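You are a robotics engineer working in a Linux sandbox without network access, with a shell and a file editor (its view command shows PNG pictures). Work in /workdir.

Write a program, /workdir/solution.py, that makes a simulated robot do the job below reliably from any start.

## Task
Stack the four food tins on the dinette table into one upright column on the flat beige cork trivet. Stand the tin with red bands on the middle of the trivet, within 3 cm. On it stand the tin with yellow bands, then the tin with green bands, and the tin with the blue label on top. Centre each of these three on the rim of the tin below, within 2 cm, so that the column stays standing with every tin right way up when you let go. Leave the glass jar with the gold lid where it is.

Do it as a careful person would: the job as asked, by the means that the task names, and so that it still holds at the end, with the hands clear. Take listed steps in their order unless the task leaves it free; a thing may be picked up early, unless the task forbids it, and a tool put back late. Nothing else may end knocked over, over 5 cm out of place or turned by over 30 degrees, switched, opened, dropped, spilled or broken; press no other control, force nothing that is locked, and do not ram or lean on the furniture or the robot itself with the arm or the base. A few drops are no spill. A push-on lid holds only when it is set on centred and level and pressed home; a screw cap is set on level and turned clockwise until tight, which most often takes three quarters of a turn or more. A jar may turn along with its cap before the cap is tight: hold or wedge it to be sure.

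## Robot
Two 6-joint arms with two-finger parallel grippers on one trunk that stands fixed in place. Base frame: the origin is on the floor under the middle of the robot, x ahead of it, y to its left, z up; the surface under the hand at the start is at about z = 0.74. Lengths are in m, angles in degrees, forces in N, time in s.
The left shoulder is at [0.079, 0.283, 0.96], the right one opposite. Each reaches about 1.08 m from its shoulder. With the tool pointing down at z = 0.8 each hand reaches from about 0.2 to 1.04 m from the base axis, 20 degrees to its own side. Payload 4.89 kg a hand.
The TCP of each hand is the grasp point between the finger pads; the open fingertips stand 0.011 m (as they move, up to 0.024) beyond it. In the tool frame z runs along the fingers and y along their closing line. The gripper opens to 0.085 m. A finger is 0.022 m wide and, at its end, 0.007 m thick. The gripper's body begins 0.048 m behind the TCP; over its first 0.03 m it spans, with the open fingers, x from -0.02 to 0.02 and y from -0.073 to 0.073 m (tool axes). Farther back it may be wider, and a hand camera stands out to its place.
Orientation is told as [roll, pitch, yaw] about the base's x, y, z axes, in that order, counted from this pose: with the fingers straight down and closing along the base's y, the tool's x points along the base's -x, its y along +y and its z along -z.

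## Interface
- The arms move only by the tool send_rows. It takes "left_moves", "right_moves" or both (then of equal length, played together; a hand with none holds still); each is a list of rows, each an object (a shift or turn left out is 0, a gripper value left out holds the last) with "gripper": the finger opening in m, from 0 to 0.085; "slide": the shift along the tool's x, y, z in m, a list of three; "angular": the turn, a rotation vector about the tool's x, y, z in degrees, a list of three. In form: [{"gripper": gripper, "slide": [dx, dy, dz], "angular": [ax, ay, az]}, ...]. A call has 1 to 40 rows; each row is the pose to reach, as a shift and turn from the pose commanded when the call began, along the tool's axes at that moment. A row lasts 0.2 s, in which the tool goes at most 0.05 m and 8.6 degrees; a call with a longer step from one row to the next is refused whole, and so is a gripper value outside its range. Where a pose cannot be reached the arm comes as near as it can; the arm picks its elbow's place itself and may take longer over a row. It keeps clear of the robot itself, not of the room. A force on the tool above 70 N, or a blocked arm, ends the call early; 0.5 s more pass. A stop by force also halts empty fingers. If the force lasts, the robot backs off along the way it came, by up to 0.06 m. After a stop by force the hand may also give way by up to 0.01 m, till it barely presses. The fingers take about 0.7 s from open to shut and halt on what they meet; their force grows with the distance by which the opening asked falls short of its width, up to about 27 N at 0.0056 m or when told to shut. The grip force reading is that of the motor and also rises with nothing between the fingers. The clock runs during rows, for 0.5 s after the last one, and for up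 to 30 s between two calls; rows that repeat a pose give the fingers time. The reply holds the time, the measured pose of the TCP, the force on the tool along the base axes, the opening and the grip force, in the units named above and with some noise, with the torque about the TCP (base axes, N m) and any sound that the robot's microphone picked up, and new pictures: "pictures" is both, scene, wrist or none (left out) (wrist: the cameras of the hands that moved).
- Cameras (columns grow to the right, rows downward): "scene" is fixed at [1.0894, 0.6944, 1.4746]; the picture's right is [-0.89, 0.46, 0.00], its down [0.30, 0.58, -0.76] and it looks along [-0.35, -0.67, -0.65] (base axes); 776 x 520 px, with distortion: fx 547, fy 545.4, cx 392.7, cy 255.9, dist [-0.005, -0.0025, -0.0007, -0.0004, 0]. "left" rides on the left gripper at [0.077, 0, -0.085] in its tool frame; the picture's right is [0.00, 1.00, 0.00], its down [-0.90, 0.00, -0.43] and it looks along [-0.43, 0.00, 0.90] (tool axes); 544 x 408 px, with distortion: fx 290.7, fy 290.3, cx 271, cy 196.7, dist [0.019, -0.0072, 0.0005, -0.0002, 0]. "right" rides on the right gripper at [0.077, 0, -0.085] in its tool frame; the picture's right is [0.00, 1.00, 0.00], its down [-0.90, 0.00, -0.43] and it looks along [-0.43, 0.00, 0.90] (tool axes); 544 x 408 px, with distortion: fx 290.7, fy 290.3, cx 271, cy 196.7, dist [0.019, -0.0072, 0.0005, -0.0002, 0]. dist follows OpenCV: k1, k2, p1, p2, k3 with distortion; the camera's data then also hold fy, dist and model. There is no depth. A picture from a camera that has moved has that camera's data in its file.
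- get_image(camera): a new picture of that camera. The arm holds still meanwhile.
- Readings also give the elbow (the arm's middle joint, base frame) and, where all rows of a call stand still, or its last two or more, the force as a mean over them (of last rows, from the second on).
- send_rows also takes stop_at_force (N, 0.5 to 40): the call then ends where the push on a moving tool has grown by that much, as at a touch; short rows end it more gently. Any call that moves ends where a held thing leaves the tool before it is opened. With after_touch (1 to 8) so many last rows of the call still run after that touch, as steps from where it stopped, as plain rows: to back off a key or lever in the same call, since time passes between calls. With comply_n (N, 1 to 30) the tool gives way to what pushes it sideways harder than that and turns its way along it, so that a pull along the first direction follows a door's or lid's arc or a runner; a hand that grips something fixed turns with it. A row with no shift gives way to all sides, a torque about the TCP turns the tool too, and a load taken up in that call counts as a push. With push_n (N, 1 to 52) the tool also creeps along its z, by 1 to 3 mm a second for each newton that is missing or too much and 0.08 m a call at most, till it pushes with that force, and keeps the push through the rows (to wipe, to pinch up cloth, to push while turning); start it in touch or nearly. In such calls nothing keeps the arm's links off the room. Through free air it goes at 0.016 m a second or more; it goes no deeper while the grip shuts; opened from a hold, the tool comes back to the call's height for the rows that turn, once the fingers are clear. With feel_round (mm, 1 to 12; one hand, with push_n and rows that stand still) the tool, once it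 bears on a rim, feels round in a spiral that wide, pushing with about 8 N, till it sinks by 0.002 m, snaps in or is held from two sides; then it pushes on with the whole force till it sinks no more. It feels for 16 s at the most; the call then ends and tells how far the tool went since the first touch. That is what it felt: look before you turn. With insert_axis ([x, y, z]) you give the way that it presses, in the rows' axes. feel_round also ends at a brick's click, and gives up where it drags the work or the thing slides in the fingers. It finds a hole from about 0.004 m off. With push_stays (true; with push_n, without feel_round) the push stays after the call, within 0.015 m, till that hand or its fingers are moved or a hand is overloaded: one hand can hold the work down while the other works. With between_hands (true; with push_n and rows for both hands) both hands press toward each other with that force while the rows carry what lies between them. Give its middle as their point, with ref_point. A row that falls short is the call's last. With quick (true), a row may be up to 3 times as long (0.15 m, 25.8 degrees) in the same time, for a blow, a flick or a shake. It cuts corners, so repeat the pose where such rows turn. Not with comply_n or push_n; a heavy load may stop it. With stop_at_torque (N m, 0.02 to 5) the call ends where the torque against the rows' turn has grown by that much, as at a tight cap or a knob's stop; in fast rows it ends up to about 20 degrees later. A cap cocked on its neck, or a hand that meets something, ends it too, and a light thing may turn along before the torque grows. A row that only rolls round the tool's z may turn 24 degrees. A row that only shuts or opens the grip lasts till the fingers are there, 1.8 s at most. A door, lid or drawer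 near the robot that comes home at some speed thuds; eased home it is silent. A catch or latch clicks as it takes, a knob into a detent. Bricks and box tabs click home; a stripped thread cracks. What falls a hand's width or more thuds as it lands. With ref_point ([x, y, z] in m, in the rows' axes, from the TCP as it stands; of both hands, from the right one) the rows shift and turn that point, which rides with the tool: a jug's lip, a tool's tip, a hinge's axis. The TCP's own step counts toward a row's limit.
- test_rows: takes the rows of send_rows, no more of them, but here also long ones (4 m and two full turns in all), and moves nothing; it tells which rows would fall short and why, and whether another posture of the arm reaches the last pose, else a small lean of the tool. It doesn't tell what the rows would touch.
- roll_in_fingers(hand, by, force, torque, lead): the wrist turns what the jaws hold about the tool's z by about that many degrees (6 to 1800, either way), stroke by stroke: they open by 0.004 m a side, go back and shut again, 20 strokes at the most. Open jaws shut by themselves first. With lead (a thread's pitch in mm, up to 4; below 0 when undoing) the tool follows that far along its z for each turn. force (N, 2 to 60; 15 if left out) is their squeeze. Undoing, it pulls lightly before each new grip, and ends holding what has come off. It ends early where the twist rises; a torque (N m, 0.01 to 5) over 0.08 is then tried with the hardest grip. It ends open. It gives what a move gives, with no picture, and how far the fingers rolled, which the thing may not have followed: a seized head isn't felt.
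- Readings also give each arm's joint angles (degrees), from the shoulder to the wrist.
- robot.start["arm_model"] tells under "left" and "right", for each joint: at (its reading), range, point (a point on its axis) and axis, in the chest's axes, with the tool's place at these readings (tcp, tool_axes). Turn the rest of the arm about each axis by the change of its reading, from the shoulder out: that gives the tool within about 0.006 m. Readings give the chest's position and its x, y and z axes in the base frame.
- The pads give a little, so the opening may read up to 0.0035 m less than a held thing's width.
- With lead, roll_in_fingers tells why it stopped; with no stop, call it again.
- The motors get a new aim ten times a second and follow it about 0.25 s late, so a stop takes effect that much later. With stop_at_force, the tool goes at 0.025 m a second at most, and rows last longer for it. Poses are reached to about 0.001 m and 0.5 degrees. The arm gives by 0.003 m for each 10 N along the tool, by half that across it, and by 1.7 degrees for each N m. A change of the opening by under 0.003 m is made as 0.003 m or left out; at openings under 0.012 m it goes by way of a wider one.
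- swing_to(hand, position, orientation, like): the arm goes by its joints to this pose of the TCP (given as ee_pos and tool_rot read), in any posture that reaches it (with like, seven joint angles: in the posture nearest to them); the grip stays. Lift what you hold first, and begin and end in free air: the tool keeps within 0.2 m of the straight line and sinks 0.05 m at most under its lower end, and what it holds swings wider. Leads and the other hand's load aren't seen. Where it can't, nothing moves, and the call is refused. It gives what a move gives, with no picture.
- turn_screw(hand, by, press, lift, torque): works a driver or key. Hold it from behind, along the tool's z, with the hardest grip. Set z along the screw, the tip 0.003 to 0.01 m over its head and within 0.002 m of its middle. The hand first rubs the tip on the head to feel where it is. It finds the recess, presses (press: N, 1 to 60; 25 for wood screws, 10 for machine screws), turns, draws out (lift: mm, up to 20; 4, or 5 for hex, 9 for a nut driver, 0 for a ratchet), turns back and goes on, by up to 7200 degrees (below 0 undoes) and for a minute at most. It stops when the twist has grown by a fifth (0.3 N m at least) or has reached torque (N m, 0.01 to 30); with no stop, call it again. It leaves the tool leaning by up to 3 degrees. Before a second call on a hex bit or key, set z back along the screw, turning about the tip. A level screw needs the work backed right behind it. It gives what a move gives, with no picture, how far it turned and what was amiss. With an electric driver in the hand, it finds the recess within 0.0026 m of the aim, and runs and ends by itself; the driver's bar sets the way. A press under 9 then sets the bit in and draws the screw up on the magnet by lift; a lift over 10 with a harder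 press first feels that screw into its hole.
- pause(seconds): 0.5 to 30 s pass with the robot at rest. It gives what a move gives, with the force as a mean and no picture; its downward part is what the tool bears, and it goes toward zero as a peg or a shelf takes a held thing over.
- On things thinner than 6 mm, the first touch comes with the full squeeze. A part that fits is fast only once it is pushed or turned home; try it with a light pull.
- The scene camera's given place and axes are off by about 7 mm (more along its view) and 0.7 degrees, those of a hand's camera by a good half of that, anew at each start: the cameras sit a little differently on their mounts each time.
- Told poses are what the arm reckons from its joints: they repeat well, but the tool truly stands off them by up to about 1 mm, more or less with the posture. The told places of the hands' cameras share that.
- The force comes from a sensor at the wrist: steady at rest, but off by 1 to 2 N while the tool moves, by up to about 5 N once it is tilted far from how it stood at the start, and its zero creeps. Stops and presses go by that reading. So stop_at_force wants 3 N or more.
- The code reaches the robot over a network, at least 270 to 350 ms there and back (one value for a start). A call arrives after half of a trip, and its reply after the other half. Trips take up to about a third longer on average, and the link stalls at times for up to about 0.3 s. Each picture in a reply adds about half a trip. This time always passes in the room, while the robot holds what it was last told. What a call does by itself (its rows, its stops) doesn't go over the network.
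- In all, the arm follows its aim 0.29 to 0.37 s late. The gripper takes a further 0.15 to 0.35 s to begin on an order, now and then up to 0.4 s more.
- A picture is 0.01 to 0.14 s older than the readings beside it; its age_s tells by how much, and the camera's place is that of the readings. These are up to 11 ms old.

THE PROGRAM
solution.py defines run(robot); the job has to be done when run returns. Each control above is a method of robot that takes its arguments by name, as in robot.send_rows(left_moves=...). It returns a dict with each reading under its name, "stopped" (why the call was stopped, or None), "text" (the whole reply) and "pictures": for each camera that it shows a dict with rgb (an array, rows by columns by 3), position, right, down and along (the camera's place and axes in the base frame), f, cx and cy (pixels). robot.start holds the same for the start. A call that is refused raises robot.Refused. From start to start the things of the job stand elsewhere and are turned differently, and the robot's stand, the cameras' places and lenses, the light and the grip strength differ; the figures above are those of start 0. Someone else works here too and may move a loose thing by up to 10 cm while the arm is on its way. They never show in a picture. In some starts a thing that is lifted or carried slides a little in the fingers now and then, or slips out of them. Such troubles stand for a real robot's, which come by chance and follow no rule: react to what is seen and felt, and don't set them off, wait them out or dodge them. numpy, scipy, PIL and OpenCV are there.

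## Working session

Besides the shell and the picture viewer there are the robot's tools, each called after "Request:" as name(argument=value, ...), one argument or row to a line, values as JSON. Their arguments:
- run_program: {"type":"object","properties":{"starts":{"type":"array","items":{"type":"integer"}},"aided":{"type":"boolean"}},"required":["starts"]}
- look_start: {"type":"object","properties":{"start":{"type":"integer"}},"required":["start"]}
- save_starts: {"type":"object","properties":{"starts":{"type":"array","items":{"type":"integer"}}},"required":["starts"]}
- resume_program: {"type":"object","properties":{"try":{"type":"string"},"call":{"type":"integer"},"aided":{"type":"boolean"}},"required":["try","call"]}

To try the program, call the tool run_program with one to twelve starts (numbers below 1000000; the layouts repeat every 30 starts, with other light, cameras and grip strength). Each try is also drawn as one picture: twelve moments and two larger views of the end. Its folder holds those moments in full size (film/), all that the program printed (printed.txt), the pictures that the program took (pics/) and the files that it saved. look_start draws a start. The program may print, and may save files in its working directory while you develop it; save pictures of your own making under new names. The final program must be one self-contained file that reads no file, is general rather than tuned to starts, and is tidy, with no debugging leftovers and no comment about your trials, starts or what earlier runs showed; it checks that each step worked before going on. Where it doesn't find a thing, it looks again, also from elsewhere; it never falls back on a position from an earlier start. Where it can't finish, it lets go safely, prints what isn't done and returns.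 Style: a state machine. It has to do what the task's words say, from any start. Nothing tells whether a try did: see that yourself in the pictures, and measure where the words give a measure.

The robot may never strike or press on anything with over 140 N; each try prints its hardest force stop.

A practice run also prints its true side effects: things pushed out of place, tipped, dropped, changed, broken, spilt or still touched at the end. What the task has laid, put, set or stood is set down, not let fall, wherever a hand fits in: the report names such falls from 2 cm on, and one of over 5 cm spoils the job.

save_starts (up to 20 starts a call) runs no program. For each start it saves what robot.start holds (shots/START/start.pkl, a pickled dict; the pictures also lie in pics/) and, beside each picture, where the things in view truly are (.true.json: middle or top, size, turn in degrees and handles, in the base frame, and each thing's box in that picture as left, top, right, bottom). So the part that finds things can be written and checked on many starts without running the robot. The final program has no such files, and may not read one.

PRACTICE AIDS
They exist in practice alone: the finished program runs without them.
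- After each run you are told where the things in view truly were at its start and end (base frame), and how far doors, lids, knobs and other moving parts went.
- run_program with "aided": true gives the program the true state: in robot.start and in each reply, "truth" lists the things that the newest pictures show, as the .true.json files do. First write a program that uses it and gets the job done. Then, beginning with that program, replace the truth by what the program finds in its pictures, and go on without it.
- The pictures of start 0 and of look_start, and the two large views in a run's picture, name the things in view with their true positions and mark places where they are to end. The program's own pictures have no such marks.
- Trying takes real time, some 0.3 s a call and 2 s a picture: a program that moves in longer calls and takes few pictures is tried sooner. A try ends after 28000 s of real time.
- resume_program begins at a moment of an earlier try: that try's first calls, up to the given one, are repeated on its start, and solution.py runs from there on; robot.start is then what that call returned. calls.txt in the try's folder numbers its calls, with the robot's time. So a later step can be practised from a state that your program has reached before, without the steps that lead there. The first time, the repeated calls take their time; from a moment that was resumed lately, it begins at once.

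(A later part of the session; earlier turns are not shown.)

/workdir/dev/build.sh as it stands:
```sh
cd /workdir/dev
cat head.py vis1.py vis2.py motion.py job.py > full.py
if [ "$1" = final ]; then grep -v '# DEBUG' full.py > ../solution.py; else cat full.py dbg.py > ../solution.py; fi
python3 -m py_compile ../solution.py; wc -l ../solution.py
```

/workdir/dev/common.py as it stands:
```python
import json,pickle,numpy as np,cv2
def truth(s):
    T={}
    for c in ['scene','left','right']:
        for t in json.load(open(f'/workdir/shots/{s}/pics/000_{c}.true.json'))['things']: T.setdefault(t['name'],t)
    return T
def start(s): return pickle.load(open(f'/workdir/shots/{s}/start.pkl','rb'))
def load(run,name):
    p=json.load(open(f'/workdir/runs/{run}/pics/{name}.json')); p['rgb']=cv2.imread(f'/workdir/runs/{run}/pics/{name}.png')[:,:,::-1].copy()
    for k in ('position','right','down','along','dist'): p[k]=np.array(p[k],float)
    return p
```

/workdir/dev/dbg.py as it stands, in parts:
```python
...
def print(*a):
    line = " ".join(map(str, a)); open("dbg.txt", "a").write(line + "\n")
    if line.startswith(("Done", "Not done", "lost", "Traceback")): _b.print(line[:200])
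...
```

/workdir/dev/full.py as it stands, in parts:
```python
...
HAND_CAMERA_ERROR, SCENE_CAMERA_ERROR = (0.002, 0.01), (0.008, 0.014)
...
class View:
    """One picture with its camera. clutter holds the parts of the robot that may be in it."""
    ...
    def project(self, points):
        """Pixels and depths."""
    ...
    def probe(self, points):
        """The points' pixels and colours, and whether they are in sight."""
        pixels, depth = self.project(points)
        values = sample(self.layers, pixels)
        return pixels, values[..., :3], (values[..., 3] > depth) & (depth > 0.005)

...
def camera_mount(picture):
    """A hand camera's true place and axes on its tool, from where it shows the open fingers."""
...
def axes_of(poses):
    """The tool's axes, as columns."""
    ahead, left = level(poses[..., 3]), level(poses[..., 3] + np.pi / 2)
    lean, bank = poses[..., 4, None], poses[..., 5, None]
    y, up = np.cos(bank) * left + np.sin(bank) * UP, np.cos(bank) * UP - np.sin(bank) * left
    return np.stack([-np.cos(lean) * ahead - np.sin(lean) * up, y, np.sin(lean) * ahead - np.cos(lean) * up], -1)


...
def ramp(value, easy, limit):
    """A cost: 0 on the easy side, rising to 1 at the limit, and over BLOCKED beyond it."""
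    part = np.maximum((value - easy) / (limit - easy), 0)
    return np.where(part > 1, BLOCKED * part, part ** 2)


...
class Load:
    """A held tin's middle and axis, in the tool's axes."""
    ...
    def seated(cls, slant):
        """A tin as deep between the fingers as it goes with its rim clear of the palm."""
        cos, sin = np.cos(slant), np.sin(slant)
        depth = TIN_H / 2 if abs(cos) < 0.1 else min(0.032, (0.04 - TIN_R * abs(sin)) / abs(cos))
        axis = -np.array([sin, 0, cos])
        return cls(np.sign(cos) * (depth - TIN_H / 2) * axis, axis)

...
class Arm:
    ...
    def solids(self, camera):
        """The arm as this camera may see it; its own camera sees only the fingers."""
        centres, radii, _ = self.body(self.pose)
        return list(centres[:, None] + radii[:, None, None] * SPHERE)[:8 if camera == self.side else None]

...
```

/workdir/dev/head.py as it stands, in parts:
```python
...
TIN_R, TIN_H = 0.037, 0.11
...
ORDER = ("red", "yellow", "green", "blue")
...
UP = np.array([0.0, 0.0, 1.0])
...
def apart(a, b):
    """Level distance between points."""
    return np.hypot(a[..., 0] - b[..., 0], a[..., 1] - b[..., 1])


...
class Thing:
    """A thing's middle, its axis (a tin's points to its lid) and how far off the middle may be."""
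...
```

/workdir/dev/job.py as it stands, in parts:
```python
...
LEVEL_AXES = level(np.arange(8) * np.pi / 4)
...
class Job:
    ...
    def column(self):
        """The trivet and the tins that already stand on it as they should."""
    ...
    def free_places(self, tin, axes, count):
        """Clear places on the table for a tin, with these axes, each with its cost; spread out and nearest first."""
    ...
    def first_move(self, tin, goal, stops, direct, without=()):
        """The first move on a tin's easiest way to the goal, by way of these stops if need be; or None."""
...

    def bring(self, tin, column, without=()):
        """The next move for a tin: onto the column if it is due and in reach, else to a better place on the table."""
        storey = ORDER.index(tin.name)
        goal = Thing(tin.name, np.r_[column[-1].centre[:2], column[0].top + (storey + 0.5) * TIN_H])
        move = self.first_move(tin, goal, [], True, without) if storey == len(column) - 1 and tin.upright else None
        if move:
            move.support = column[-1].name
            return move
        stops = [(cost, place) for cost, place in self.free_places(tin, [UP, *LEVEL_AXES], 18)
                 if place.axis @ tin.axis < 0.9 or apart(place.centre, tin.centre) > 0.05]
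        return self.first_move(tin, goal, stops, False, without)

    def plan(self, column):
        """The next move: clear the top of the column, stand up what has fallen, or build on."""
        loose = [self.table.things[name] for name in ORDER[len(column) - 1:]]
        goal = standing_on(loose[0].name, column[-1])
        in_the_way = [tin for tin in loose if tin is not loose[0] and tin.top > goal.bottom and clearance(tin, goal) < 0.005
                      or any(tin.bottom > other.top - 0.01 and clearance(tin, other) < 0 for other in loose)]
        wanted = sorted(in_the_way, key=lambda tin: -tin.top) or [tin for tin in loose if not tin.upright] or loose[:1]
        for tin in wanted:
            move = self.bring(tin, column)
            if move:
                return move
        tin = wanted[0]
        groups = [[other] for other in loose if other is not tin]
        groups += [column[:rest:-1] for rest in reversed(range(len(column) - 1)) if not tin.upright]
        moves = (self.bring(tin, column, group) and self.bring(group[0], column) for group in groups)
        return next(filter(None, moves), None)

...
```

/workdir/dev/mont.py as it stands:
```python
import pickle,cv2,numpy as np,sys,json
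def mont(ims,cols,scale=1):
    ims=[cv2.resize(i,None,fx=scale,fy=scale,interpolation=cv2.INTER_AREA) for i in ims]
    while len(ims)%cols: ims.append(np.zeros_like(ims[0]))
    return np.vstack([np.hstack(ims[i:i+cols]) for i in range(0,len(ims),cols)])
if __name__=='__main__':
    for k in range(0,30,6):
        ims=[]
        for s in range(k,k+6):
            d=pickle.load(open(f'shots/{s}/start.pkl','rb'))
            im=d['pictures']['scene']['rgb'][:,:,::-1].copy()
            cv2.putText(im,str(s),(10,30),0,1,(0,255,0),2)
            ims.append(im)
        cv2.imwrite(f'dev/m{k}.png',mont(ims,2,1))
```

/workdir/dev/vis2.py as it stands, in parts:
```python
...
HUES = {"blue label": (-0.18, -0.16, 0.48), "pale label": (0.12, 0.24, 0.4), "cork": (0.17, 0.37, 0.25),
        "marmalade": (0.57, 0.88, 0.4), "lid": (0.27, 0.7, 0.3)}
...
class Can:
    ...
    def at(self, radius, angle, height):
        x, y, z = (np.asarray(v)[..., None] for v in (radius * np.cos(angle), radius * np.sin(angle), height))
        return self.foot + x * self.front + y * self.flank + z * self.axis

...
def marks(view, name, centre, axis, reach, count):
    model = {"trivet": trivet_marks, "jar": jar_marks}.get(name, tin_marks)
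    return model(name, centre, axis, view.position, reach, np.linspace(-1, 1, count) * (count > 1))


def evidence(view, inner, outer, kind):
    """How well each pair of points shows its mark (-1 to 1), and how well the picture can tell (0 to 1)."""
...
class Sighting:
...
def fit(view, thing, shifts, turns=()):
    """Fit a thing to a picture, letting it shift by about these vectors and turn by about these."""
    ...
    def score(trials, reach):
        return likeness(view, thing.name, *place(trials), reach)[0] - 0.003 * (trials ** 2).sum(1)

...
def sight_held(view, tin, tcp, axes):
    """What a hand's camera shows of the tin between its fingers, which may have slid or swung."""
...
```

```bash
cd /workdir/dev; python3 - <<'EOF'
s=open('job.py').read()
a=s.index('    def bring(self'); b=s.index('    def plan(self')
s=s[:a]+'''    def bring(self, tin, column, without=(), away_from=None):
        """The next move for a tin: onto the column if it is due and in reach, else to a better place on the table."""
        storey = ORDER.index(tin.name)
        goal = Thing(tin.name, np.r_[column[-1].centre[:2], column[0].top + (storey + 0.5) * TIN_H])
        due = storey == len(column) - 1 and tin.upright and not away_from
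        move = self.first_move(tin, goal, [], True, without) if due else None
        if move:
            move.support = column[-1].name
            return move
        stops = [(cost + (5 * ramp(apart(place.centre, away_from.centre), 0.3, 0.1) if away_from else 0), place)
                 for cost, place in self.free_places(tin, [UP, *LEVEL_AXES], 18)
                 if place.axis @ tin.axis < 0.9 or apart(place.centre, tin.centre) > 0.05]
        return self.first_move(tin, goal, stops, False, without)

'''+s[b:]
s=s.replace("self.bring(tin, column, group) and self.bring(group[0], column) for","self.bring(tin, column, group) and self.bring(group[0], column, away_from=tin) for")
open('job.py','w').write(s)
EOF
sh build.sh; ROUTES=1 python3 plansim.py 0 192 93 179 3 210 | cut -c1-300; FLIP=1 ROUTES=1 python3 plansim.py 40 | cut -c1-300
```

```text
1254 ../solution.py
[(-2, 1), (4, 1), (6, 1), (7, 1), (9, 1)] cpu 20.3 44.6
192 -2 gap 0.019 [0.93 0.07] [('green', 'left', [-28.0, 20.0, 0.0], [0.67, 0.0, 0.8], [0.0, 0.0, 1.0]), ('yellow', 'left', [-28.0, 20.0, 0.0], [0.71, 0.16, 0.8], [0.0, 0.0, 1.0]), ('red', 'right', [39.0, 20.0, 0.0], [0.97, -0.12, 0.8], [0.0, 0.0, 1.0])]
93 9 gap 0.064 [0.98 0.04] [('green', 'left', [-31.0, 20.0, 0.0], [0.67, 0.1, 0.8], [0.0, 0.0, 1.0]), ('yellow', 'left', [-31.0, 20.0, 0.0], [0.75, 0.24, 0.8], [0.0, 0.0, 1.0]), ('red', 'left', [-11.0, 20.0, 0.0], [0.55, 0.16, 0.8], [0.0, 0.0, 1.0])]
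179 7 gap 0.035 [0.89 0.12] [('green', 'left', [-19.0, 20.0, 0.0], [0.61, 0.22, 0.8], [0.0, 0.0, 1.0]), ('yellow', 'left', [-19.0, 20.0, 0.0], [0.71, 0.3, 0.8], [0.0, 0.0, 1.0]), ('blue', 'left', [156.0, 0.0, 18.0], [0.87, 0.04, 0.78], [-0.0, -1.0, 0.0])]
3 6 gap 0.054 [ 0.99 -0.01] [('green', 'left', [-31.0, 20.0, 0.0], [0.75, 0.14, 0.8], [0.0, 0.0, 1.0]), ('yellow', 'left', [-31.0, 20.0, 0.0], [0.59, 0.16, 0.8], [0.0, 0.0, 1.0]), ('blue', 'right', [156.0, -34.0, 0.0], [0.99, 0.04, 0.8], [0.0, 0.0, 1.0])]
210 4 gap 0.065 [1.03 0.03] [('blue', 'left', [-23.0, 20.0, 0.0], [0.81, 0.16, 0.8], [0.0, 0.0, 1.0]), ('yellow', 'left', [158.0, -34.0, -10.0], [0.97, -0.04, 0.78], [-0.0, -1.0, 0.0]), ('yellow', 'right', [-90.0, -52.0, 10.0], [0.93, 0.02, 0.8], [0.0, 0.0, 1.0])]
[(3, 40)] cpu 4.2 5.6
```

Request:
run_program(
  starts=[61,62,63,64,65,66,67,68,69,70,79,80],
)

```text
start 61: the program ran to its end; ended at 214 s after 70 calls; force stops 0; side effects: none; picture: runs/011_start61/film.png
truly, at the start (base frame, m): tomatoes tin middle [0.561, 0.059, 0.795], turned 176.0 degrees; cork trivet middle [0.886, 0.003, 0.746], turned 133.0 degrees; sweetcorn tin middle [0.708, -0.001, 0.795], turned 53.0 degrees; pears tin middle [0.779, 0.135, 0.795], turned 141.0 degrees; chowder tin middle [0.95, 0.187, 0.795], turned -48.0 degrees
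truly, at the end (base frame, m): tomatoes tin middle [0.883, -0.002, 0.807], turned 169.0 degrees; cork trivet middle [0.886, 0.003, 0.746], turned 133.0 degrees; sweetcorn tin middle [0.882, -0.002, 0.917], turned 47.0 degrees; pears tin middle [0.883, -0.002, 1.027], turned 136.0 degrees; chowder tin middle [0.883, -0.001, 1.137], turned -80.0 degrees
Done: the four tins stand in one column on the trivet. Off centre: red 2 mm, yellow 1 mm, green 1 mm, blue 1 mm.

start 62: the program ran to its end; ended at 222 s after 83 calls; force stops 0; side effects: none; picture: runs/011_start62/film.png
truly, at the start (base frame, m): tomatoes tin middle [0.465, 0.062, 0.795], turned 97.0 degrees; cork trivet middle [0.734, -0.007, 0.746], turned 136.0 degrees; sweetcorn tin middle [0.743, -0.19, 0.795], turned -114.0 degrees; pears tin middle [0.588, 0.163, 0.795], turned -91.0 degrees; chowder tin middle [0.882, 0.013, 0.795], turned -1.0 degrees; marmalade jar middle [0.785, 0.085, 0.79], turned -45.0 degrees
truly, at the end (base frame, m): tomatoes tin middle [0.732, -0.011, 0.807], turned 78.0 degrees; cork trivet middle [0.734, -0.007, 0.746], turned 136.0 degrees; sweetcorn tin middle [0.732, -0.012, 0.917], turned -101.0 degrees; pears tin middle [0.731, -0.012, 1.027], turned 156.0 degrees; chowder tin middle [0.732, -0.011, 1.137], turned -67.0 degrees
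lost 0.022 stopped in row 9 (right hand): the held thing left the tool; the commanded pose is now the measured one
Done: the four tins stand in one column on the trivet. Off centre: red 1 mm, yellow 3 mm, green 1 mm, blue 1 mm.

start 63: the program ran to its end; ended at 4038 s after 1551 calls; force stops 0; side effects: none; picture: runs/011_start63/film.png
truly, at the start (base frame, m): tomatoes tin middle [0.524, 0.158, 0.795], turned -8.0 degrees; cork trivet middle [0.801, -0.022, 0.746], turned 12.0 degrees; sweetcorn tin middle [0.931, -0.091, 0.795], turned 81.0 degrees; pears tin middle [0.738, 0.38, 0.795], turned -80.0 degrees; chowder tin middle [1.033, 0.039, 0.795], turned -38.0 degrees; marmalade jar middle [0.904, 0.204, 0.79], turned -45.0 degrees
truly, at the end (base frame, m): tomatoes tin middle [0.799, -0.021, 0.807], turned -10.0 degrees; cork trivet middle [0.801, -0.022, 0.746], turned 12.0 degrees; sweetcorn tin middle [0.931, -0.091, 0.795], turned 81.0 degrees; pears tin middle [0.738, 0.38, 0.795], turned -80.0 degrees; chowder tin middle [1.033, 0.039, 0.795], turned -38.0 degrees
Not done: too many moves went wrong. Not known to be on the column: yellow, green, blue.

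start 64: the program ran to its end; ended at 222 s after 65 calls; force stops 0; side effects: none; picture: runs/011_start64/film.png
truly, at the start (base frame, m): tomatoes tin middle [0.731, 0.115, 0.795], turned -31.0 degrees; cork trivet middle [0.807, -0.148, 0.746], turned -36.0 degrees; sweetcorn tin middle [0.861, 0.041, 0.795], turned -167.0 degrees; pears tin middle [0.752, 0.351, 0.795], turned -83.0 degrees; chowder tin middle [0.992, -0.013, 0.795], turned 160.0 degrees
truly, at the end (base frame, m): tomatoes tin middle [0.807, -0.151, 0.807], turned -43.0 degrees; cork trivet middle [0.807, -0.148, 0.746], turned -36.0 degrees; sweetcorn tin middle [0.808, -0.151, 0.917], turned -179.0 degrees; pears tin middle [0.807, -0.151, 1.027], turned -114.0 degrees; chowder tin middle [0.808, -0.151, 1.137], turned 154.0 degrees
Done: the four tins stand in one column on the trivet. Off centre: red 7 mm, yellow 0 mm, green 1 mm, blue 0 mm.

start 65: the program ran to its end; ended at 277 s after 95 calls; force stops 0; side effects: none; picture: runs/011_start65/film.png
truly, at the start (base frame, m): tomatoes tin middle [0.549, 0.176, 0.795], turned 19.0 degrees; cork trivet middle [0.628, -0.004, 0.746], turned 66.0 degrees; sweetcorn tin middle [0.89, -0.162, 0.795], turned -33.0 degrees; pears tin middle [0.735, 0.118, 0.795], turned 121.0 degrees; chowder tin middle [1.021, -0.004, 0.795], turned 158.0 degrees; marmalade jar middle [0.83, 0.231, 0.79], turned -45.0 degrees
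truly, at the end (base frame, m): tomatoes tin middle [0.625, -0.004, 0.807], turned 8.0 degrees; cork trivet middle [0.628, -0.004, 0.746], turned 66.0 degrees; sweetcorn tin middle [0.625, -0.003, 0.917], turned -14.0 degrees; pears tin middle [0.624, -0.003, 1.027], turned 137.0 degrees; chowder tin middle [0.624, -0.003, 1.137], turned 151.0 degrees
lost 0.0232 stopped in row 9 (left hand): the held thing left the tool; the commanded pose is now the measured one
Done: the four tins stand in one column on the trivet. Off centre: red 1 mm, yellow 2 mm, green 1 mm, blue 1 mm.

start 66: the program ran to its end; ended at 183 s after 66 calls; force stops 0; side effects: none; picture: runs/011_start66/film.png
truly, at the start (base frame, m): tomatoes tin middle [0.636, 0.266, 0.795], turned 30.0 degrees; cork trivet middle [0.661, 0.046, 0.746], turned 167.0 degrees; sweetcorn tin middle [0.735, -0.158, 0.795], turned 88.0 degrees; pears tin middle [0.766, 0.333, 0.795], turned 120.0 degrees; chowder tin middle [0.951, 0.009, 0.795], turned 99.0 degrees; marmalade jar middle [0.868, 0.264, 0.79], turned -45.0 degrees
truly, at the end (base frame, m): tomatoes tin middle [0.663, 0.042, 0.807], turned 12.0 degrees; cork trivet middle [0.661, 0.046, 0.746], turned 167.0 degrees; sweetcorn tin middle [0.663, 0.042, 0.917], turned 96.0 degrees; pears tin middle [0.662, 0.042, 1.027], turned 95.0 degrees; chowder tin middle [0.661, 0.043, 1.137], turned 110.0 degrees
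Done: the four tins stand in one column on the trivet. Off centre: red 1 mm, yellow 1 mm, green 1 mm, blue 1 mm.

start 67: the program ran to its end; ended at 183 s after 62 calls; force stops 0; side effects: none; picture: runs/011_start67/film.png
truly, at the start (base frame, m): tomatoes tin middle [0.628, -0.102, 0.795], turned 163.0 degrees; cork trivet middle [0.537, 0.034, 0.746], turned -154.0 degrees; sweetcorn tin middle [0.941, -0.268, 0.795], turned -61.0 degrees; pears tin middle [0.725, 0.162, 0.795], turned -32.0 degrees; chowder tin middle [0.934, -0.049, 0.795], turned 28.0 degrees
truly, at the end (base frame, m): tomatoes tin middle [0.539, 0.034, 0.807], turned 168.0 degrees; cork trivet middle [0.537, 0.034, 0.746], turned -154.0 degrees; sweetcorn tin middle [0.539, 0.034, 0.917], turned -28.0 degrees; pears tin middle [0.539, 0.033, 1.027], turned -90.0 degrees; chowder tin middle [0.54, 0.033, 1.137], turned 48.0 degrees
Done: the four tins stand in one column on the trivet. Off centre: red 3 mm, yellow 1 mm, green 0 mm, blue 0 mm.

start 68: the program ran to its end; ended at 288 s after 96 calls; force stops 0; side effects: none; picture: runs/011_start68/film.png
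truly, at the start (base frame, m): tomatoes tin middle [0.643, -0.146, 0.795], turned 79.0 degrees; cork trivet middle [0.595, 0.002, 0.746], turned -165.0 degrees; sweetcorn tin middle [0.968, -0.282, 0.795], turned 60.0 degrees; pears tin middle [0.757, 0.057, 0.795], turned 82.0 degrees; chowder tin middle [0.87, -0.077, 0.795], turned -5.0 degrees
truly, at the end (base frame, m): tomatoes tin middle [0.597, 0.001, 0.807], turned 92.0 degrees; cork trivet middle [0.595, 0.002, 0.746], turned -165.0 degrees; sweetcorn tin middle [0.597, 0.002, 0.917], turned 47.0 degrees; pears tin middle [0.597, 0.0, 1.027], turned 72.0 degrees; chowder tin middle [0.597, 0.0, 1.137], turned 11.0 degrees
lost 0.0 stopped in row 8 (left hand): the held thing left the tool; the commanded pose is now the measured one
lost 0.023 stopped in row 7 (right hand): the held thing left the tool; the commanded pose is now the measured one
Done: the four tins stand in one column on the trivet. Off centre: red 0 mm, yellow 0 mm, green 1 mm, blue 1 mm.

start 69: the program ran to its end; ended at 271 s after 95 calls; force stops 0; side effects: none; picture: runs/011_start69/film.png
truly, at the start (base frame, m): tomatoes tin middle [0.487, -0.055, 0.795], turned 174.0 degrees; cork trivet middle [0.716, -0.227, 0.746], turned -66.0 degrees; sweetcorn tin middle [0.815, -0.392, 0.795], turned -67.0 degrees; pears tin middle [0.619, 0.041, 0.795], turned 83.0 degrees; chowder tin middle [0.856, -0.289, 0.795], turned 147.0 degrees
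truly, at the end (base frame, m): tomatoes tin middle [0.716, -0.226, 0.807], turned 177.0 degrees; cork trivet middle [0.716, -0.227, 0.746], turned -66.0 degrees; sweetcorn tin middle [0.718, -0.227, 0.917], turned -37.0 degrees; pears tin middle [0.717, -0.227, 1.027], turned 60.0 degrees; chowder tin middle [0.718, -0.227, 1.137], turned 84.0 degrees
lost 0.0216 stopped in row 8 (right hand): the held thing left the tool; the commanded pose is now the measured one
lost 0.0 stopped in row 5 (right hand): the held thing left the tool; the commanded pose is now the measured one
Done: the four tins stand in one column on the trivet. Off centre: red 1 mm, yellow 1 mm, green 1 mm, blue 1 mm.

start 70: the program ran to its end; ended at 182 s after 66 calls; force stops 0; side effects: none; picture: runs/011_start70/film.png
truly, at the start (base frame, m): tomatoes tin middle [0.431, 0.127, 0.795], turned -33.0 degrees; cork trivet middle [0.585, 0.085, 0.746], turned -2.0 degrees; sweetcorn tin middle [0.767, -0.062, 0.795], turned -27.0 degrees; pears tin middle [0.66, 0.322, 0.795], turned 151.0 degrees; chowder tin middle [0.85, 0.156, 0.795], turned 172.0 degrees; marmalade jar middle [0.788, 0.273, 0.79], turned -45.0 degrees
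truly, at the end (base frame, m): tomatoes tin middle [0.583, 0.086, 0.807], turned -39.0 degrees; cork trivet middle [0.585, 0.085, 0.746], turned -2.0 degrees; sweetcorn tin middle [0.583, 0.085, 0.917], turned -10.0 degrees; pears tin middle [0.582, 0.087, 1.027], turned 119.0 degrees; chowder tin middle [0.582, 0.086, 1.137], turned 68.0 degrees
Done: the four tins stand in one column on the trivet. Off centre: red 1 mm, yellow 2 mm, green 2 mm, blue 1 mm.

start 79: the program ran to its end; ended at 298 s after 98 calls; force stops 0; side effects: sweetcorn tin1 tipped; sweetcorn tin1 on the floor; picture: runs/011_start79/film.png
truly, at the start (base frame, m): tomatoes tin middle [0.551, 0.03, 0.795], turned -18.0 degrees; cork trivet middle [0.636, -0.081, 0.746], turned 81.0 degrees; sweetcorn tin middle [0.762, -0.175, 0.795], turned 67.0 degrees; pears tin middle [0.775, 0.175, 0.795], turned 137.0 degrees; chowder tin middle [1.045, -0.033, 0.795], turned 85.0 degrees
truly, at the end (base frame, m): tomatoes tin middle [0.632, -0.082, 0.807], turned -21.0 degrees; cork trivet middle [0.636, -0.081, 0.746], turned 81.0 degrees; sweetcorn tin middle [0.756, -0.943, 0.035], turned 22.0 degrees; pears tin middle [0.83, -0.002, 0.795], turned 88.0 degrees; chowder tin middle [1.045, -0.033, 0.795], turned 85.0 degrees
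Not done: found no way to go on with the tins. Not known to be on the column: yellow, green, blue.

start 80: the program ran to its end; ended at 194 s after 67 calls; force stops 0; side effects: none; picture: runs/011_start80/film.png
truly, at the start (base frame, m): tomatoes tin middle [0.506, -0.068, 0.795], turned 150.0 degrees; cork trivet middle [0.699, -0.136, 0.746], turned -131.0 degrees; sweetcorn tin middle [0.797, -0.275, 0.795], turned 51.0 degrees; pears tin middle [0.654, 0.053, 0.795], turned -97.0 degrees; chowder tin middle [0.927, -0.083, 0.795], turned 118.0 degrees; marmalade jar middle [0.883, 0.112, 0.79], turned -45.0 degrees
truly, at the end (base frame, m): tomatoes tin middle [0.699, -0.135, 0.807], turned 157.0 degrees; cork trivet middle [0.699, -0.136, 0.746], turned -131.0 degrees; sweetcorn tin middle [0.698, -0.135, 0.917], turned 64.0 degrees; pears tin middle [0.698, -0.135, 1.027], turned -111.0 degrees; chowder tin middle [0.697, -0.136, 1.137], turned 107.0 degrees
Done: the four tins stand in one column on the trivet. Off centre: red 2 mm, yellow 1 mm, green 0 mm, blue 1 mm.
```

```bash
cd /workdir/runs; head -50 011_start63/dbg.txt | cut -c1-200; echo; cut -c1-200 011_start79/dbg.txt
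```

```text
  obs1 re=527,160,795~7/7 ye=935,-91,795~9/9 gr=740,379,795~8/8 bl=1036,38,795~15/15 ja=910,201,790~12/12 tr=795,-24,746~8/8 
[begin 20.7s] 
[choose 0.1s] red left [-29.  20.   0.] -> trivet
[approach 0.4s] 
  obs2 re=524,158,795~4/4 ye=935,-91,795~9/15 gr=740,379,795~8/24 bl=1036,38,795~15/18 ja=910,201,790~12/19 tr=795,-24,746~8/13 
[choose 0.1s] red left [-29.  20.   0.] -> trivet
grasp red left [-29.  20.   0.] 0.82 [ 0.0007 -0.     -0.0003] False
   held 0.83 [ 0.3  0.  -0.5] -0.3 w 0.074 t 47.0
[lift 0.1s] 
   held 0.84 [ 0.   0.  -0.3] -0.2 w 0.074 t 51.4
[carry 1.0s] 
   held 0.83 [ 0.1  0.  -0.2] -0.0 w 0.074 t 56.4
lower red dz -0.0001 gap -0.0002 off 0.0002 tilt 0.1 True
  obs3 re=798,-20,807~4/4 ye=935,-91,795~9/10 gr=740,379,795~8/24 bl=1036,38,795~15/15 ja=910,201,790~12/19 tr=798,-20,746~5/6 
[choose 0.1s] yellow right [21. 20.  0.] -> red
[approach 0.7s] 
  obs4 re=798,-20,807~4/6 ye=931,-91,795~4/4 gr=741,380,795~8/8 bl=1036,39,795~11/11 ja=910,201,790~12/12 
[choose 0.0s] yellow right [21. 20.  0.] -> red
[search 0.6s] 
  obs5 re=798,-20,807~4/14 ye=931,-91,795~4/15 gr=740,379,795~8/8 bl=1036,39,795~11/18 ja=910,201,790~12/12 
[choose 0.0s] yellow right [21. 20.  0.] -> red
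[search 0.0s] 
  obs6 re=798,-20,807~4/14 ye=931,-91,795~4/15 gr=740,379,795~8/8 bl=1036,39,795~11/18 ja=910,201,790~12/12 
[choose 0.0s] yellow right [21. 20.  0.] -> red
[search 0.3s] 
  obs7 re=798,-20,807~4/10 ye=931,-91,795~4/13 gr=740,379,795~8/24 bl=1036,39,795~11/13 ja=906,201,790~7/7 
[choose 0.0s] yellow right [21. 20.  0.] -> red
[search 0.6s] 
  obs8 re=798,-20,807~4/9 ye=931,-91,795~4/9 gr=740,379,795~8/8 bl=1036,39,795~11/18 ja=906,201,790~7/12 
[choose 0.0s] yellow right [21. 20.  0.] -> red
[search 0.6s] 
  obs9 re=798,-20,807~4/10 ye=931,-91,795~4/14 gr=740,379,795~8/9 bl=1036,39,795~11/13 ja=906,201,790~7/11 tr=795,-26,746~15/15 
[choose 0.1s] yellow right [21. 20.  0.] -> red
[approach 0.7s] 
  obs10 re=798,-20,807~4/6 ye=931,-91,795~4/4 gr=740,379,795~8/8 bl=1036,39,795~11/11 ja=906,201,790~7/12 
[choose 0.0s] yellow right [21. 20.  0.] -> red
[search 0.3s] 
  obs11 re=798,-20,807~4/14 ye=931,-91,795~4/15 gr=740,379,795~8/8 bl=1036,39,795~11/18 ja=906,201,790~7/12 
[choose 0.0s] yellow right [21. 20.  0.] -> red
[search 0.0s] 
  obs12 re=798,-20,807~4/14 ye=931,-91,795~4/15 gr=740,379,795~8/8 bl=1036,39,795~11/18 ja=906,201,790~7/12 
[choose 0.0s] yellow right [21. 20.  0.] -> red
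[search 0.3s] 
  obs13 re=798,-20,807~4/10 ye=931,-91,795~4/13 gr=740,379,795~8/24 bl=1036,39,795~11/12 ja=906,201,790~7/7 
[choose 0.0s] yellow right [21. 20.  0.] -> red
[search 0.6s] 
  obs14 re=798,-20,807~4/9 ye=931,-91,795~4/9 gr=740,379,795~8/8 bl=1036,39,795~11/18 ja=906,201,790~7/12 
[choose 0.0s] yellow right [21. 20.  0.] -> red
[search 0.6s] 
  obs15 re=798,-20,807~4/10 ye=931,-91,795~4/14 gr=740,379,795~8/9 bl=1036,39,795~11/13 ja=906,201,790~7/11 tr=795,-27,746~15/15 

  obs1 re=551,28,795~6/6 ye=761,-178,795~7/7 gr=776,173,795~8/8 bl=1039,-40,795~12/12 ja=962,95,790~12/12 tr=631,-86,746~6/6 
[begin 21.9s] 
[choose 0.1s] red left [-39.  20.   0.] -> trivet
[approach 0.4s] 
  obs2 re=550,31,795~4/4 ye=761,-178,795~7/10 gr=776,173,795~8/17 bl=1039,-40,795~12/18 ja=962,95,790~12/17 tr=631,-86,746~6/10 
[choose 0.1s] red left [-39.  20.   0.] -> trivet
grasp red left [-39.  20.   0.] 0.81 [-0.0001  0.0006  0.    ] False
   held 0.85 [ 0.5  0.  -1.4] -0.1 w 0.0741 t 48.0
[lift 0.1s] 
   held 0.87 [ 0.4  0.  -1.4] -0.1 w 0.0741 t 51.2
[carry 0.9s] 
   held 0.85 [ 0.5  0.  -1.3] -0.0 w 0.0741 t 56.1
lower red dz 0.0001 gap -0.0001 off 0.0005 tilt 0.4 True
  obs3 re=632,-81,807~4/4 ye=761,-178,795~7/10 gr=776,173,795~8/19 bl=1039,-40,795~12/18 ja=962,95,790~12/17 tr=632,-81,746~5/5 
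[choose 0.1s] yellow left [-80.  20.   0.] -> red
[approach 0.4s] 
  obs4 re=632,-81,807~4/10 ye=762,-173,795~4/4 gr=776,173,795~8/18 bl=1039,-40,795~12/18 ja=962,95,790~12/17 tr=632,-81,746~5/15 
[choose 0.1s] yellow left [-80.  20.   0.] -> red
grasp yellow left [-80.  20.   0.] 0.80 [-0.     -0.0001  0.    ] False
   held 0.80 [ 0.3 -0.  -0.2] 0.6 w 0.0713 t 77.3
[lift 0.1s] 
   held 0.78 [ 0.5  0.  -1. ] 0.3 w 0.0713 t 81.7
[carry 1.2s] 
   held 0.78 [ 0.7  0.  -1.2] 0.3 w 0.0713 t 86.9
lower yellow dz -0.0000 gap -0.0000 off 0.0007 tilt 0.0 True
  obs5 re=632,-81,807~4/5 ye=632,-81,917~4/4 gr=776,173,795~8/20 bl=1039,-40,795~12/12 ja=962,95,790~12/17 tr=632,-81,746~5/6 
[choose 0.1s] green left [-19.  20.   0.] -> yellow
[approach 0.4s] 
  obs6 re=632,-81,807~4/11 ye=632,-81,917~4/11 gr=775,176,795~4/4 bl=1039,-40,795~12/17 ja=964,97,790~10/10 tr=632,-81,746~5/15 
[choose 0.1s] green left [-19.  20.   0.] -> yellow
grasp green left [-19.  20.   0.] 0.76 [-0.0004 -0.      0.0001] False
   held 0.67 [  8.8   0.  -38.4] -42.1 w 0.0728 t 109.3
[lift 0.3s] 
   held 0.25 [-3.3  0.  -6.9] 7.1 w 0.0713 t 114.7
[carry 6.7s] 
   held 0.56 [ 6.2  0.  -3.1] 2.0 w 0.0728 t 128.8
[carry 0.8s] 
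   held 0.58 [ -5.7  -0.  -17. ] -7.0 w 0.0719 t 133.0
lower green dz 0.0010 gap 0.0100 off 0.0116 tilt 7.1 True
   held 0.59 [ 3.6  0.  -1.1] 3.9 w 0.0716 t 135.5
   held 0.58 [-0.5  0.   2. ] -1.0 w 0.0716 t 138.1
[carry 0.7s] 
   held 0.61 [ -0.3   0.  -12.1] -2.9 w 0.0704 t 140.7
lower green dz 0.0166 gap 0.0252 off 0.0061 tilt 3.1 True
   held 0.48 [-4.4  0.  30.9] -6.0 w 0.0704 t 143.2
[carry 0.2s] 
[recover 0.0s] 
  obs7 re=632,-81,807~7/10 ye=1052,-35,795~19/19 gr=823,-76,776[-0.69 -0.72 -0.  ]~3/3 bl=1039,-40,795~12/19 ja=964,97,790~10/17 tr=632,-81,746~7/7 {'green': 0.7}
[choose 1.2s] green left [-134.  -34.    0.] -> gr=830,0,795~0
grasp green left [-134.  -34.    0.] 0.74 [-0.0035 -0.0004 -0.0024] False
   held 0.75 [ 0.3  0.  -0.3] 1.4 w 0.0735 t 170.1
[lift 0.1s] 
   held 0.75 [0.6 0.  0.2] 0.6 w 0.0735 t 175.6
[carry 0.6s] 
   held 0.71 [ 0.9  0.  -0.5] -1.0 w 0.0735 t 179.4
lower green dz 0.0016 gap 0.0014 off 0.0006 tilt 0.3 True
  obs8 re=632,-81,807~7/10 ye=1052,-35,795~19/19 gr=830,-1,795~3/9 bl=1039,-40,795~12/19 ja=964,97,790~10/17 tr=632,-81,746~7/16 {'green': 2.0}
[choose 2.6s] 
[search 0.4s] 
  obs9 re=632,-81,807~7/10 ye=1052,-35,795~19/19 gr=830,-1,795~3/14 bl=1039,-40,795~12/19 ja=964,97,790~10/15 tr=632,-81,746~7/15 {'green': 2.0}
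[choose 2.6s] 
[search 0.0s] 
  obs10 re=632,-81,807~7/10 ye=1052,-35,795~19/19 gr=830,-1,795~3/14 bl=1039,-40,795~12/19 ja=964,97,790~10/15 tr=632,-81,746~7/15 {'green': 2.0}
[choose 2.6s] 
[search 0.4s] 
  obs11 re=632,-81,807~7/10 ye=1052,-35,795~19/19 gr=830,-1,795~3/9 bl=1039,-40,795~12/19 ja=959,102,790~9/9 tr=632,-81,746~7/16 {'green': 2.0}
[choose 2.6s] 
[search 0.7s] 
  obs12 re=632,-81,807~7/8 ye=1050,-32,795~15/15 gr=830,-1,795~3/9 bl=1039,-40,795~12/14 ja=959,102,790~9/15 tr=632,-81,746~7/11 {'green': 2.0}
[choose 2.5s] 
[search 0.7s] 
  obs13 re=632,-81,807~7/8 ye=1050,-32,795~15/19 gr=830,-1,795~3/10 bl=1039,-40,795~12/15 ja=959,102,790~9/11 tr=632,-81,746~7/10 {'green': 2.0}
[choose 2.6s] 
[search 0.8s] 
  obs14 re=632,-81,807~7/7 ye=1050,-32,795~15/17 gr=830,-1,795~3/10 bl=1039,-40,795~12/15 ja=959,102,790~9/12 tr=632,-81,746~7/9 {'green': 2.0}
[choose 2.6s] 
[search 0.8s] 
  obs15 re=632,-81,807~7/10 ye=1050,-32,795~15/19 gr=830,-1,795~3/14 bl=1039,-40,795~12/19 ja=959,102,790~9/17 tr=632,-81,746~7/16 {'green': 2.0}
[choose 2.5s] 
[search 0.7s] 
  obs16 re=632,-81,807~7/12 ye=1050,-32,795~15/19 gr=830,-1,795~3/14 bl=1039,-40,795~12/20 ja=959,102,790~9/15 tr=632,-81,746~7/16 {'green': 2.0}
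[choose 2.5s] 
[search 0.0s] 
Not done: found no way to go on with the tins. Not known to be on the column: yellow, green, blue.
```

View /workdir/runs/011_start79/film.png

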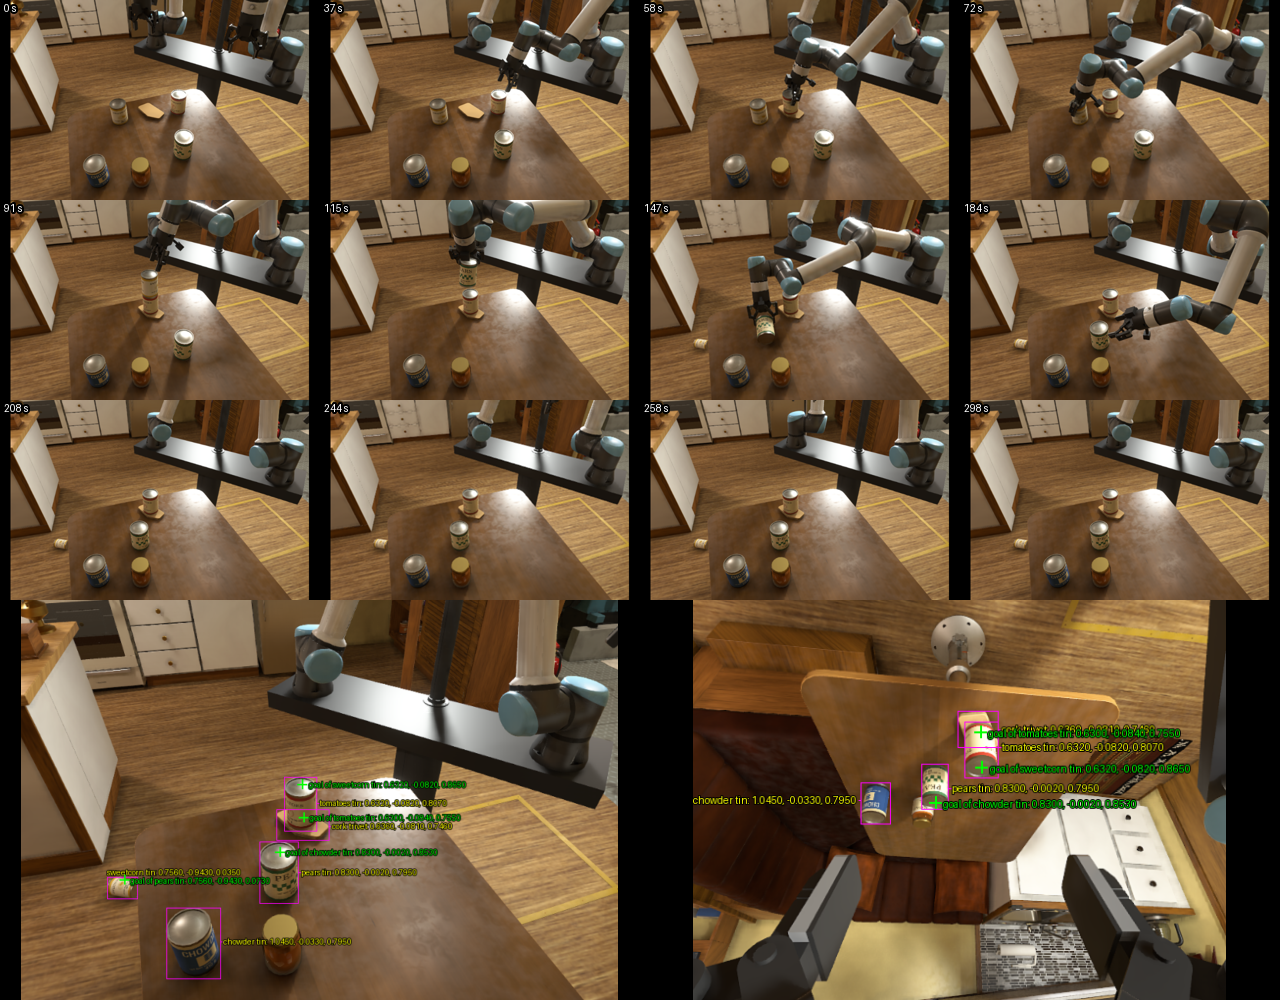

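```bash
cd /workdir/dev; ls ../runs/011_start79/pics | grep png | tr '\n' ' ' | cut -c1-900; sed -n 30,50p ../runs/011_start79/calls.txt; cat show.py
```

```text
000_left.png 000_right.png 000_scene.png 004_scene.png 005_left.png 006_right.png 009_scene.png 010_left.png 011_right.png 012_left.png 015_left.png 016_left.png 016_scene.png 017_right.png 018_left.png 021_left.png 021_scene.png 022_right.png 025_scene.png 026_left.png 027_right.png 028_left.png 031_left.png 032_left.png 032_scene.png 033_right.png 034_left.png 037_left.png 037_scene.png 038_right.png 041_scene.png 042_left.png 043_right.png 044_left.png 047_left.png 048_left.png 048_scene.png 049_right.png 050_left.png 050_scene.png 051_left.png 052_left.png 053_left.png 053_scene.png 054_left.png 055_left.png 061_scene.png 062_left.png 063_right.png 064_left.png 067_left.png 068_left.png 068_scene.png 069_left.png 071_left.png 071_scene.png 072_right.png 075_scene.png 076_left.png 077_right.png 078_scene.png 079_left.png 080_right.png 082_scene.png 083_left.png 084_right.png 088_scene
30 91.4 s send_rows
31 92.0 s get_image
32 97.3 s send_rows
33 97.6 s get_image
34 98.1 s get_image
35 98.5 s get_image
36 104.0 s send_rows
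37 106.4 s send_rows
38 109.3 s send_rows
39 114.7 s send_rows
40 115.5 s get_image
41 128.8 s send_rows
42 133.0 s send_rows
43 135.5 s send_rows
44 138.1 s send_rows
45 140.7 s send_rows
46 143.2 s send_rows
47 145.2 s pause
48 147.4 s send_rows
49 149.2 s send_rows
50 151.8 s send_rows
import sys,cv2,numpy as np
from mont import mont
run=sys.argv[1]; cols=int(sys.argv[2]); sc=float(sys.argv[3])
ims=[]
for n in sys.argv[4:]:
    im=cv2.imread(f'/workdir/runs/{run}/pics/{n}.png')
    if im is None: continue
    if im.shape[1]!=544: im=cv2.resize(im,(608,408),interpolation=cv2.INTER_AREA)[:,32:576].copy()
    cv2.putText(im,n,(5,20),0,0.6,(0,255,0),2); ims.append(im)
cv2.imwrite('/workdir/dev/a.png',mont(ims,cols,sc))
```

```bash
cd /workdir/dev; python3 show.py 011_start79 3 1 034_left 044_left 047_left 048_left 048_scene 050_left
```

```text
(no output)
```

View /workdir/dev/a.png

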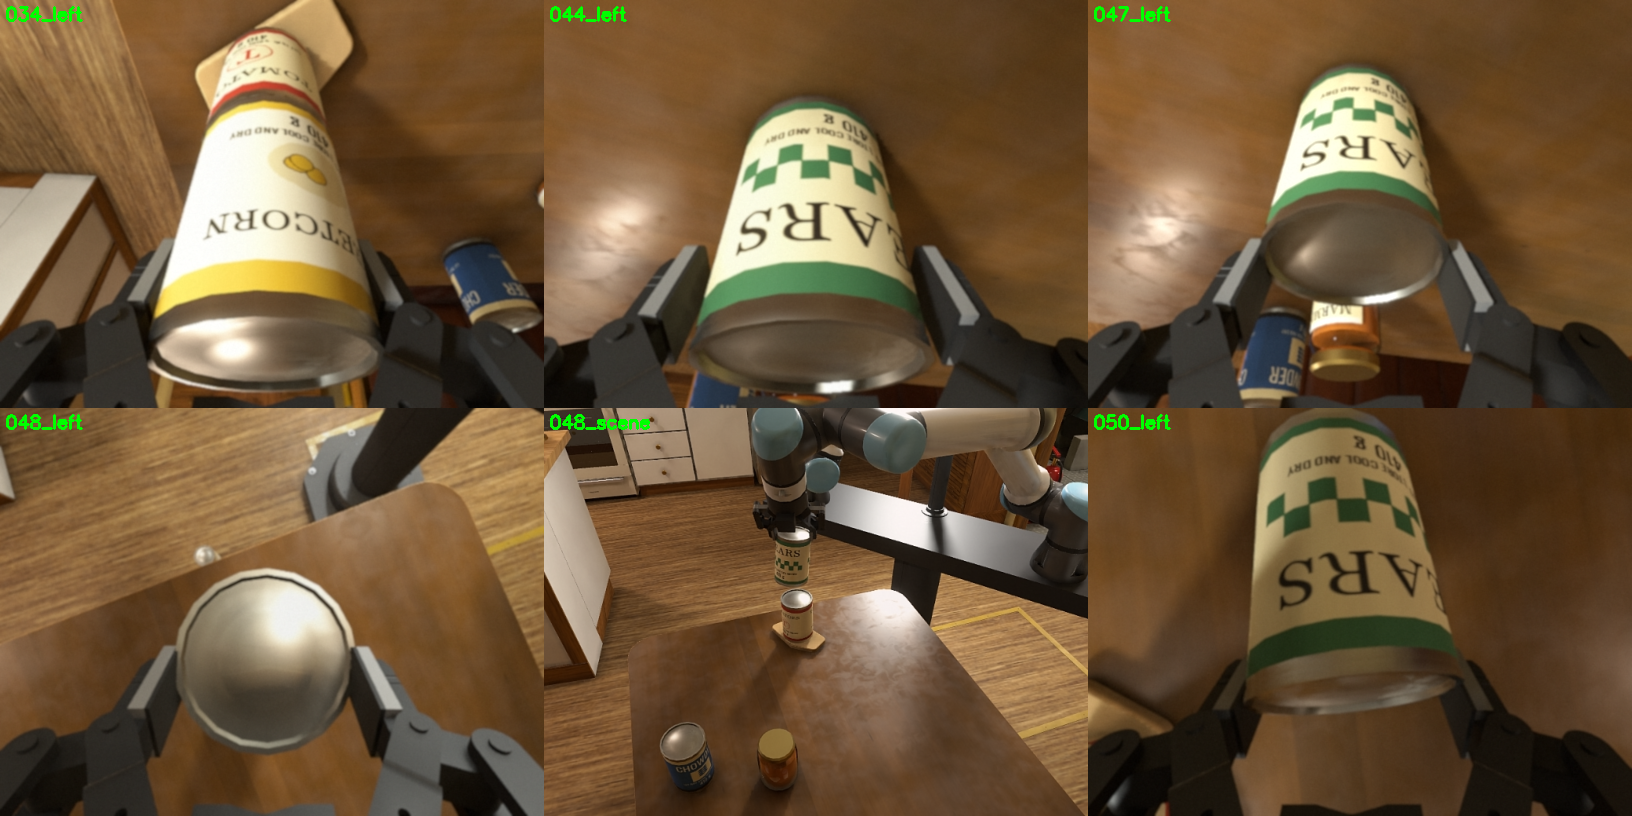

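```bash
cd /workdir/dev; cat > heldfit.py <<'EOF'
from replay import *
from common import load,start
class R0: start=start(0)
A=Arm(R0,'left')
NOMINAL=np.array([0,0,1.0,0,0,0.])
def hand_view(run,name):
    """view with the tool at the nominal pose"""
    side=name.split('_')[1]; m=camera_mount(load(run,'000_'+side))
    A.pose=NOMINAL.copy()+[.6,.2,0,0,0,0]; A.position=A.pose[:3]; A.axes=axes_of(A.pose)
    return View(load(run,name),A.position+A.axes@m[0],A.axes@m[1],HAND_CAMERA_ERROR,A.solids('left'))
def tin_of(name,load_): return Thing(name,*load_.at(A.pose))
def rel(t): 
    c,a=(t.centre-A.position)@A.axes,t.axis@A.axes
    return f"c={(c*1e3).round(1)} slant={np.degrees(np.arctan2(-a[0],-a[2])):.1f}"
def draw(v,things):
    im=v.rgb[:,:,::-1].astype(np.uint8).copy()
    for th,col in zip(things,[(0,255,0),(255,0,255),(255,255,0)]):
        for a,b,kind,w in marks(v,th.name,th.centre[None],th.axis[None],0.0,9):
            if np.max(w)>0 and kind not in HUES:
                for p,s in zip(v.project(a[0])[0],v.probe(a[0])[2]): cv2.circle(im,tuple(np.round(p).astype(int).tolist()),2,col if s else (0,0,255),-1)
    return im
if __name__=='__main__':
    v=hand_view('011_start79','047_left'); t=tin_of('green',Load.seated(np.radians(20)))
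    sh,tu=[0.007*A.axes[:,0],0.001*A.axes[:,1],0.007*A.axes[:,2]],[0.1*A.axes[:,1]]
    a=fit(v,t,sh,tu); b=sight_held(v,t,A.position,A.axes)
    t2=Thing('green',t.centre-0.02*t.axis,t.axis); c=fit(v,t2,sh,tu)
    for s in (a,b,c): print(rel(s.thing),s.score.round(2),s.told.round(2))
    for s in (b,c):
        print([(k,float((lambda e:(e[0]*e[1]).mean())(evidence(v,i,o,k)).round(2)),float(evidence(v,i,o,k)[1].mean().round(1))) for i,o,k,w in marks(v,'green',s.thing.centre[None],s.thing.axis[None],.0017,9)])
    cv2.imwrite('a.png',np.hstack([draw(v,[s.thing]) for s in (a,b,c)]))
EOF
python3 heldfit.py
```

```text
c=[ 1.  -0.4 21.4] slant=31.8 0.37 0.99
c=[ 17.5   0.5 -14.1] slant=-27.1 0.67 0.79
c=[22.7 -0.1 55.5] slant=20.4 0.75 0.97
[('green', 0.949999988079071, 1.0), ('bright', 0.9399999976158142, 1.0), ('green', 0.7799999713897705, 1.0), ('green', 0.23000000417232513, 0.4000000059604645), ('bright', 0.1899999976158142, 0.4000000059604645), ('green', -0.09000000357627869, 0.4000000059604645), ('green', -0.18000000715255737, 1.0), ('pale label', 0.7300000190734863, 0.800000011920929), ('pale label', 0.9399999976158142, 1.0), ('pale label', 0.8899999856948853, 1.0), ('edge', 0.8700000047683716, 1.0), ('edge', 0.8700000047683716, 1.0), ('edge', 1.0, 1.0), ('edge', 0.20999999344348907, 0.4000000059604645), ('edge', 0.2199999988079071, 0.30000001192092896), ('edge', 0.15000000596046448, 0.30000001192092896)]
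[('green', 0.9399999976158142, 1.0), ('bright', 0.9200000166893005, 1.0), ('green', 0.7900000214576721, 1.0), ('green', 0.550000011920929, 1.0), ('bright', 0.7099999785423279, 1.0), ('green', 0.41999998688697815, 1.0), ('green', 0.41999998688697815, 1.0), ('pale label', 0.8700000047683716, 1.0), ('pale label', 0.5600000023841858, 1.0), ('pale label', 0.800000011920929, 1.0), ('edge', 0.9599999785423279, 1.0), ('edge', 0.9900000095367432, 1.0), ('edge', 0.550000011920929, 1.0), ('edge', 0.1599999964237213, 1.0), ('edge', 0.7200000286102295, 0.800000011920929), ('edge', 0.6499999761581421, 0.800000011920929)]
```

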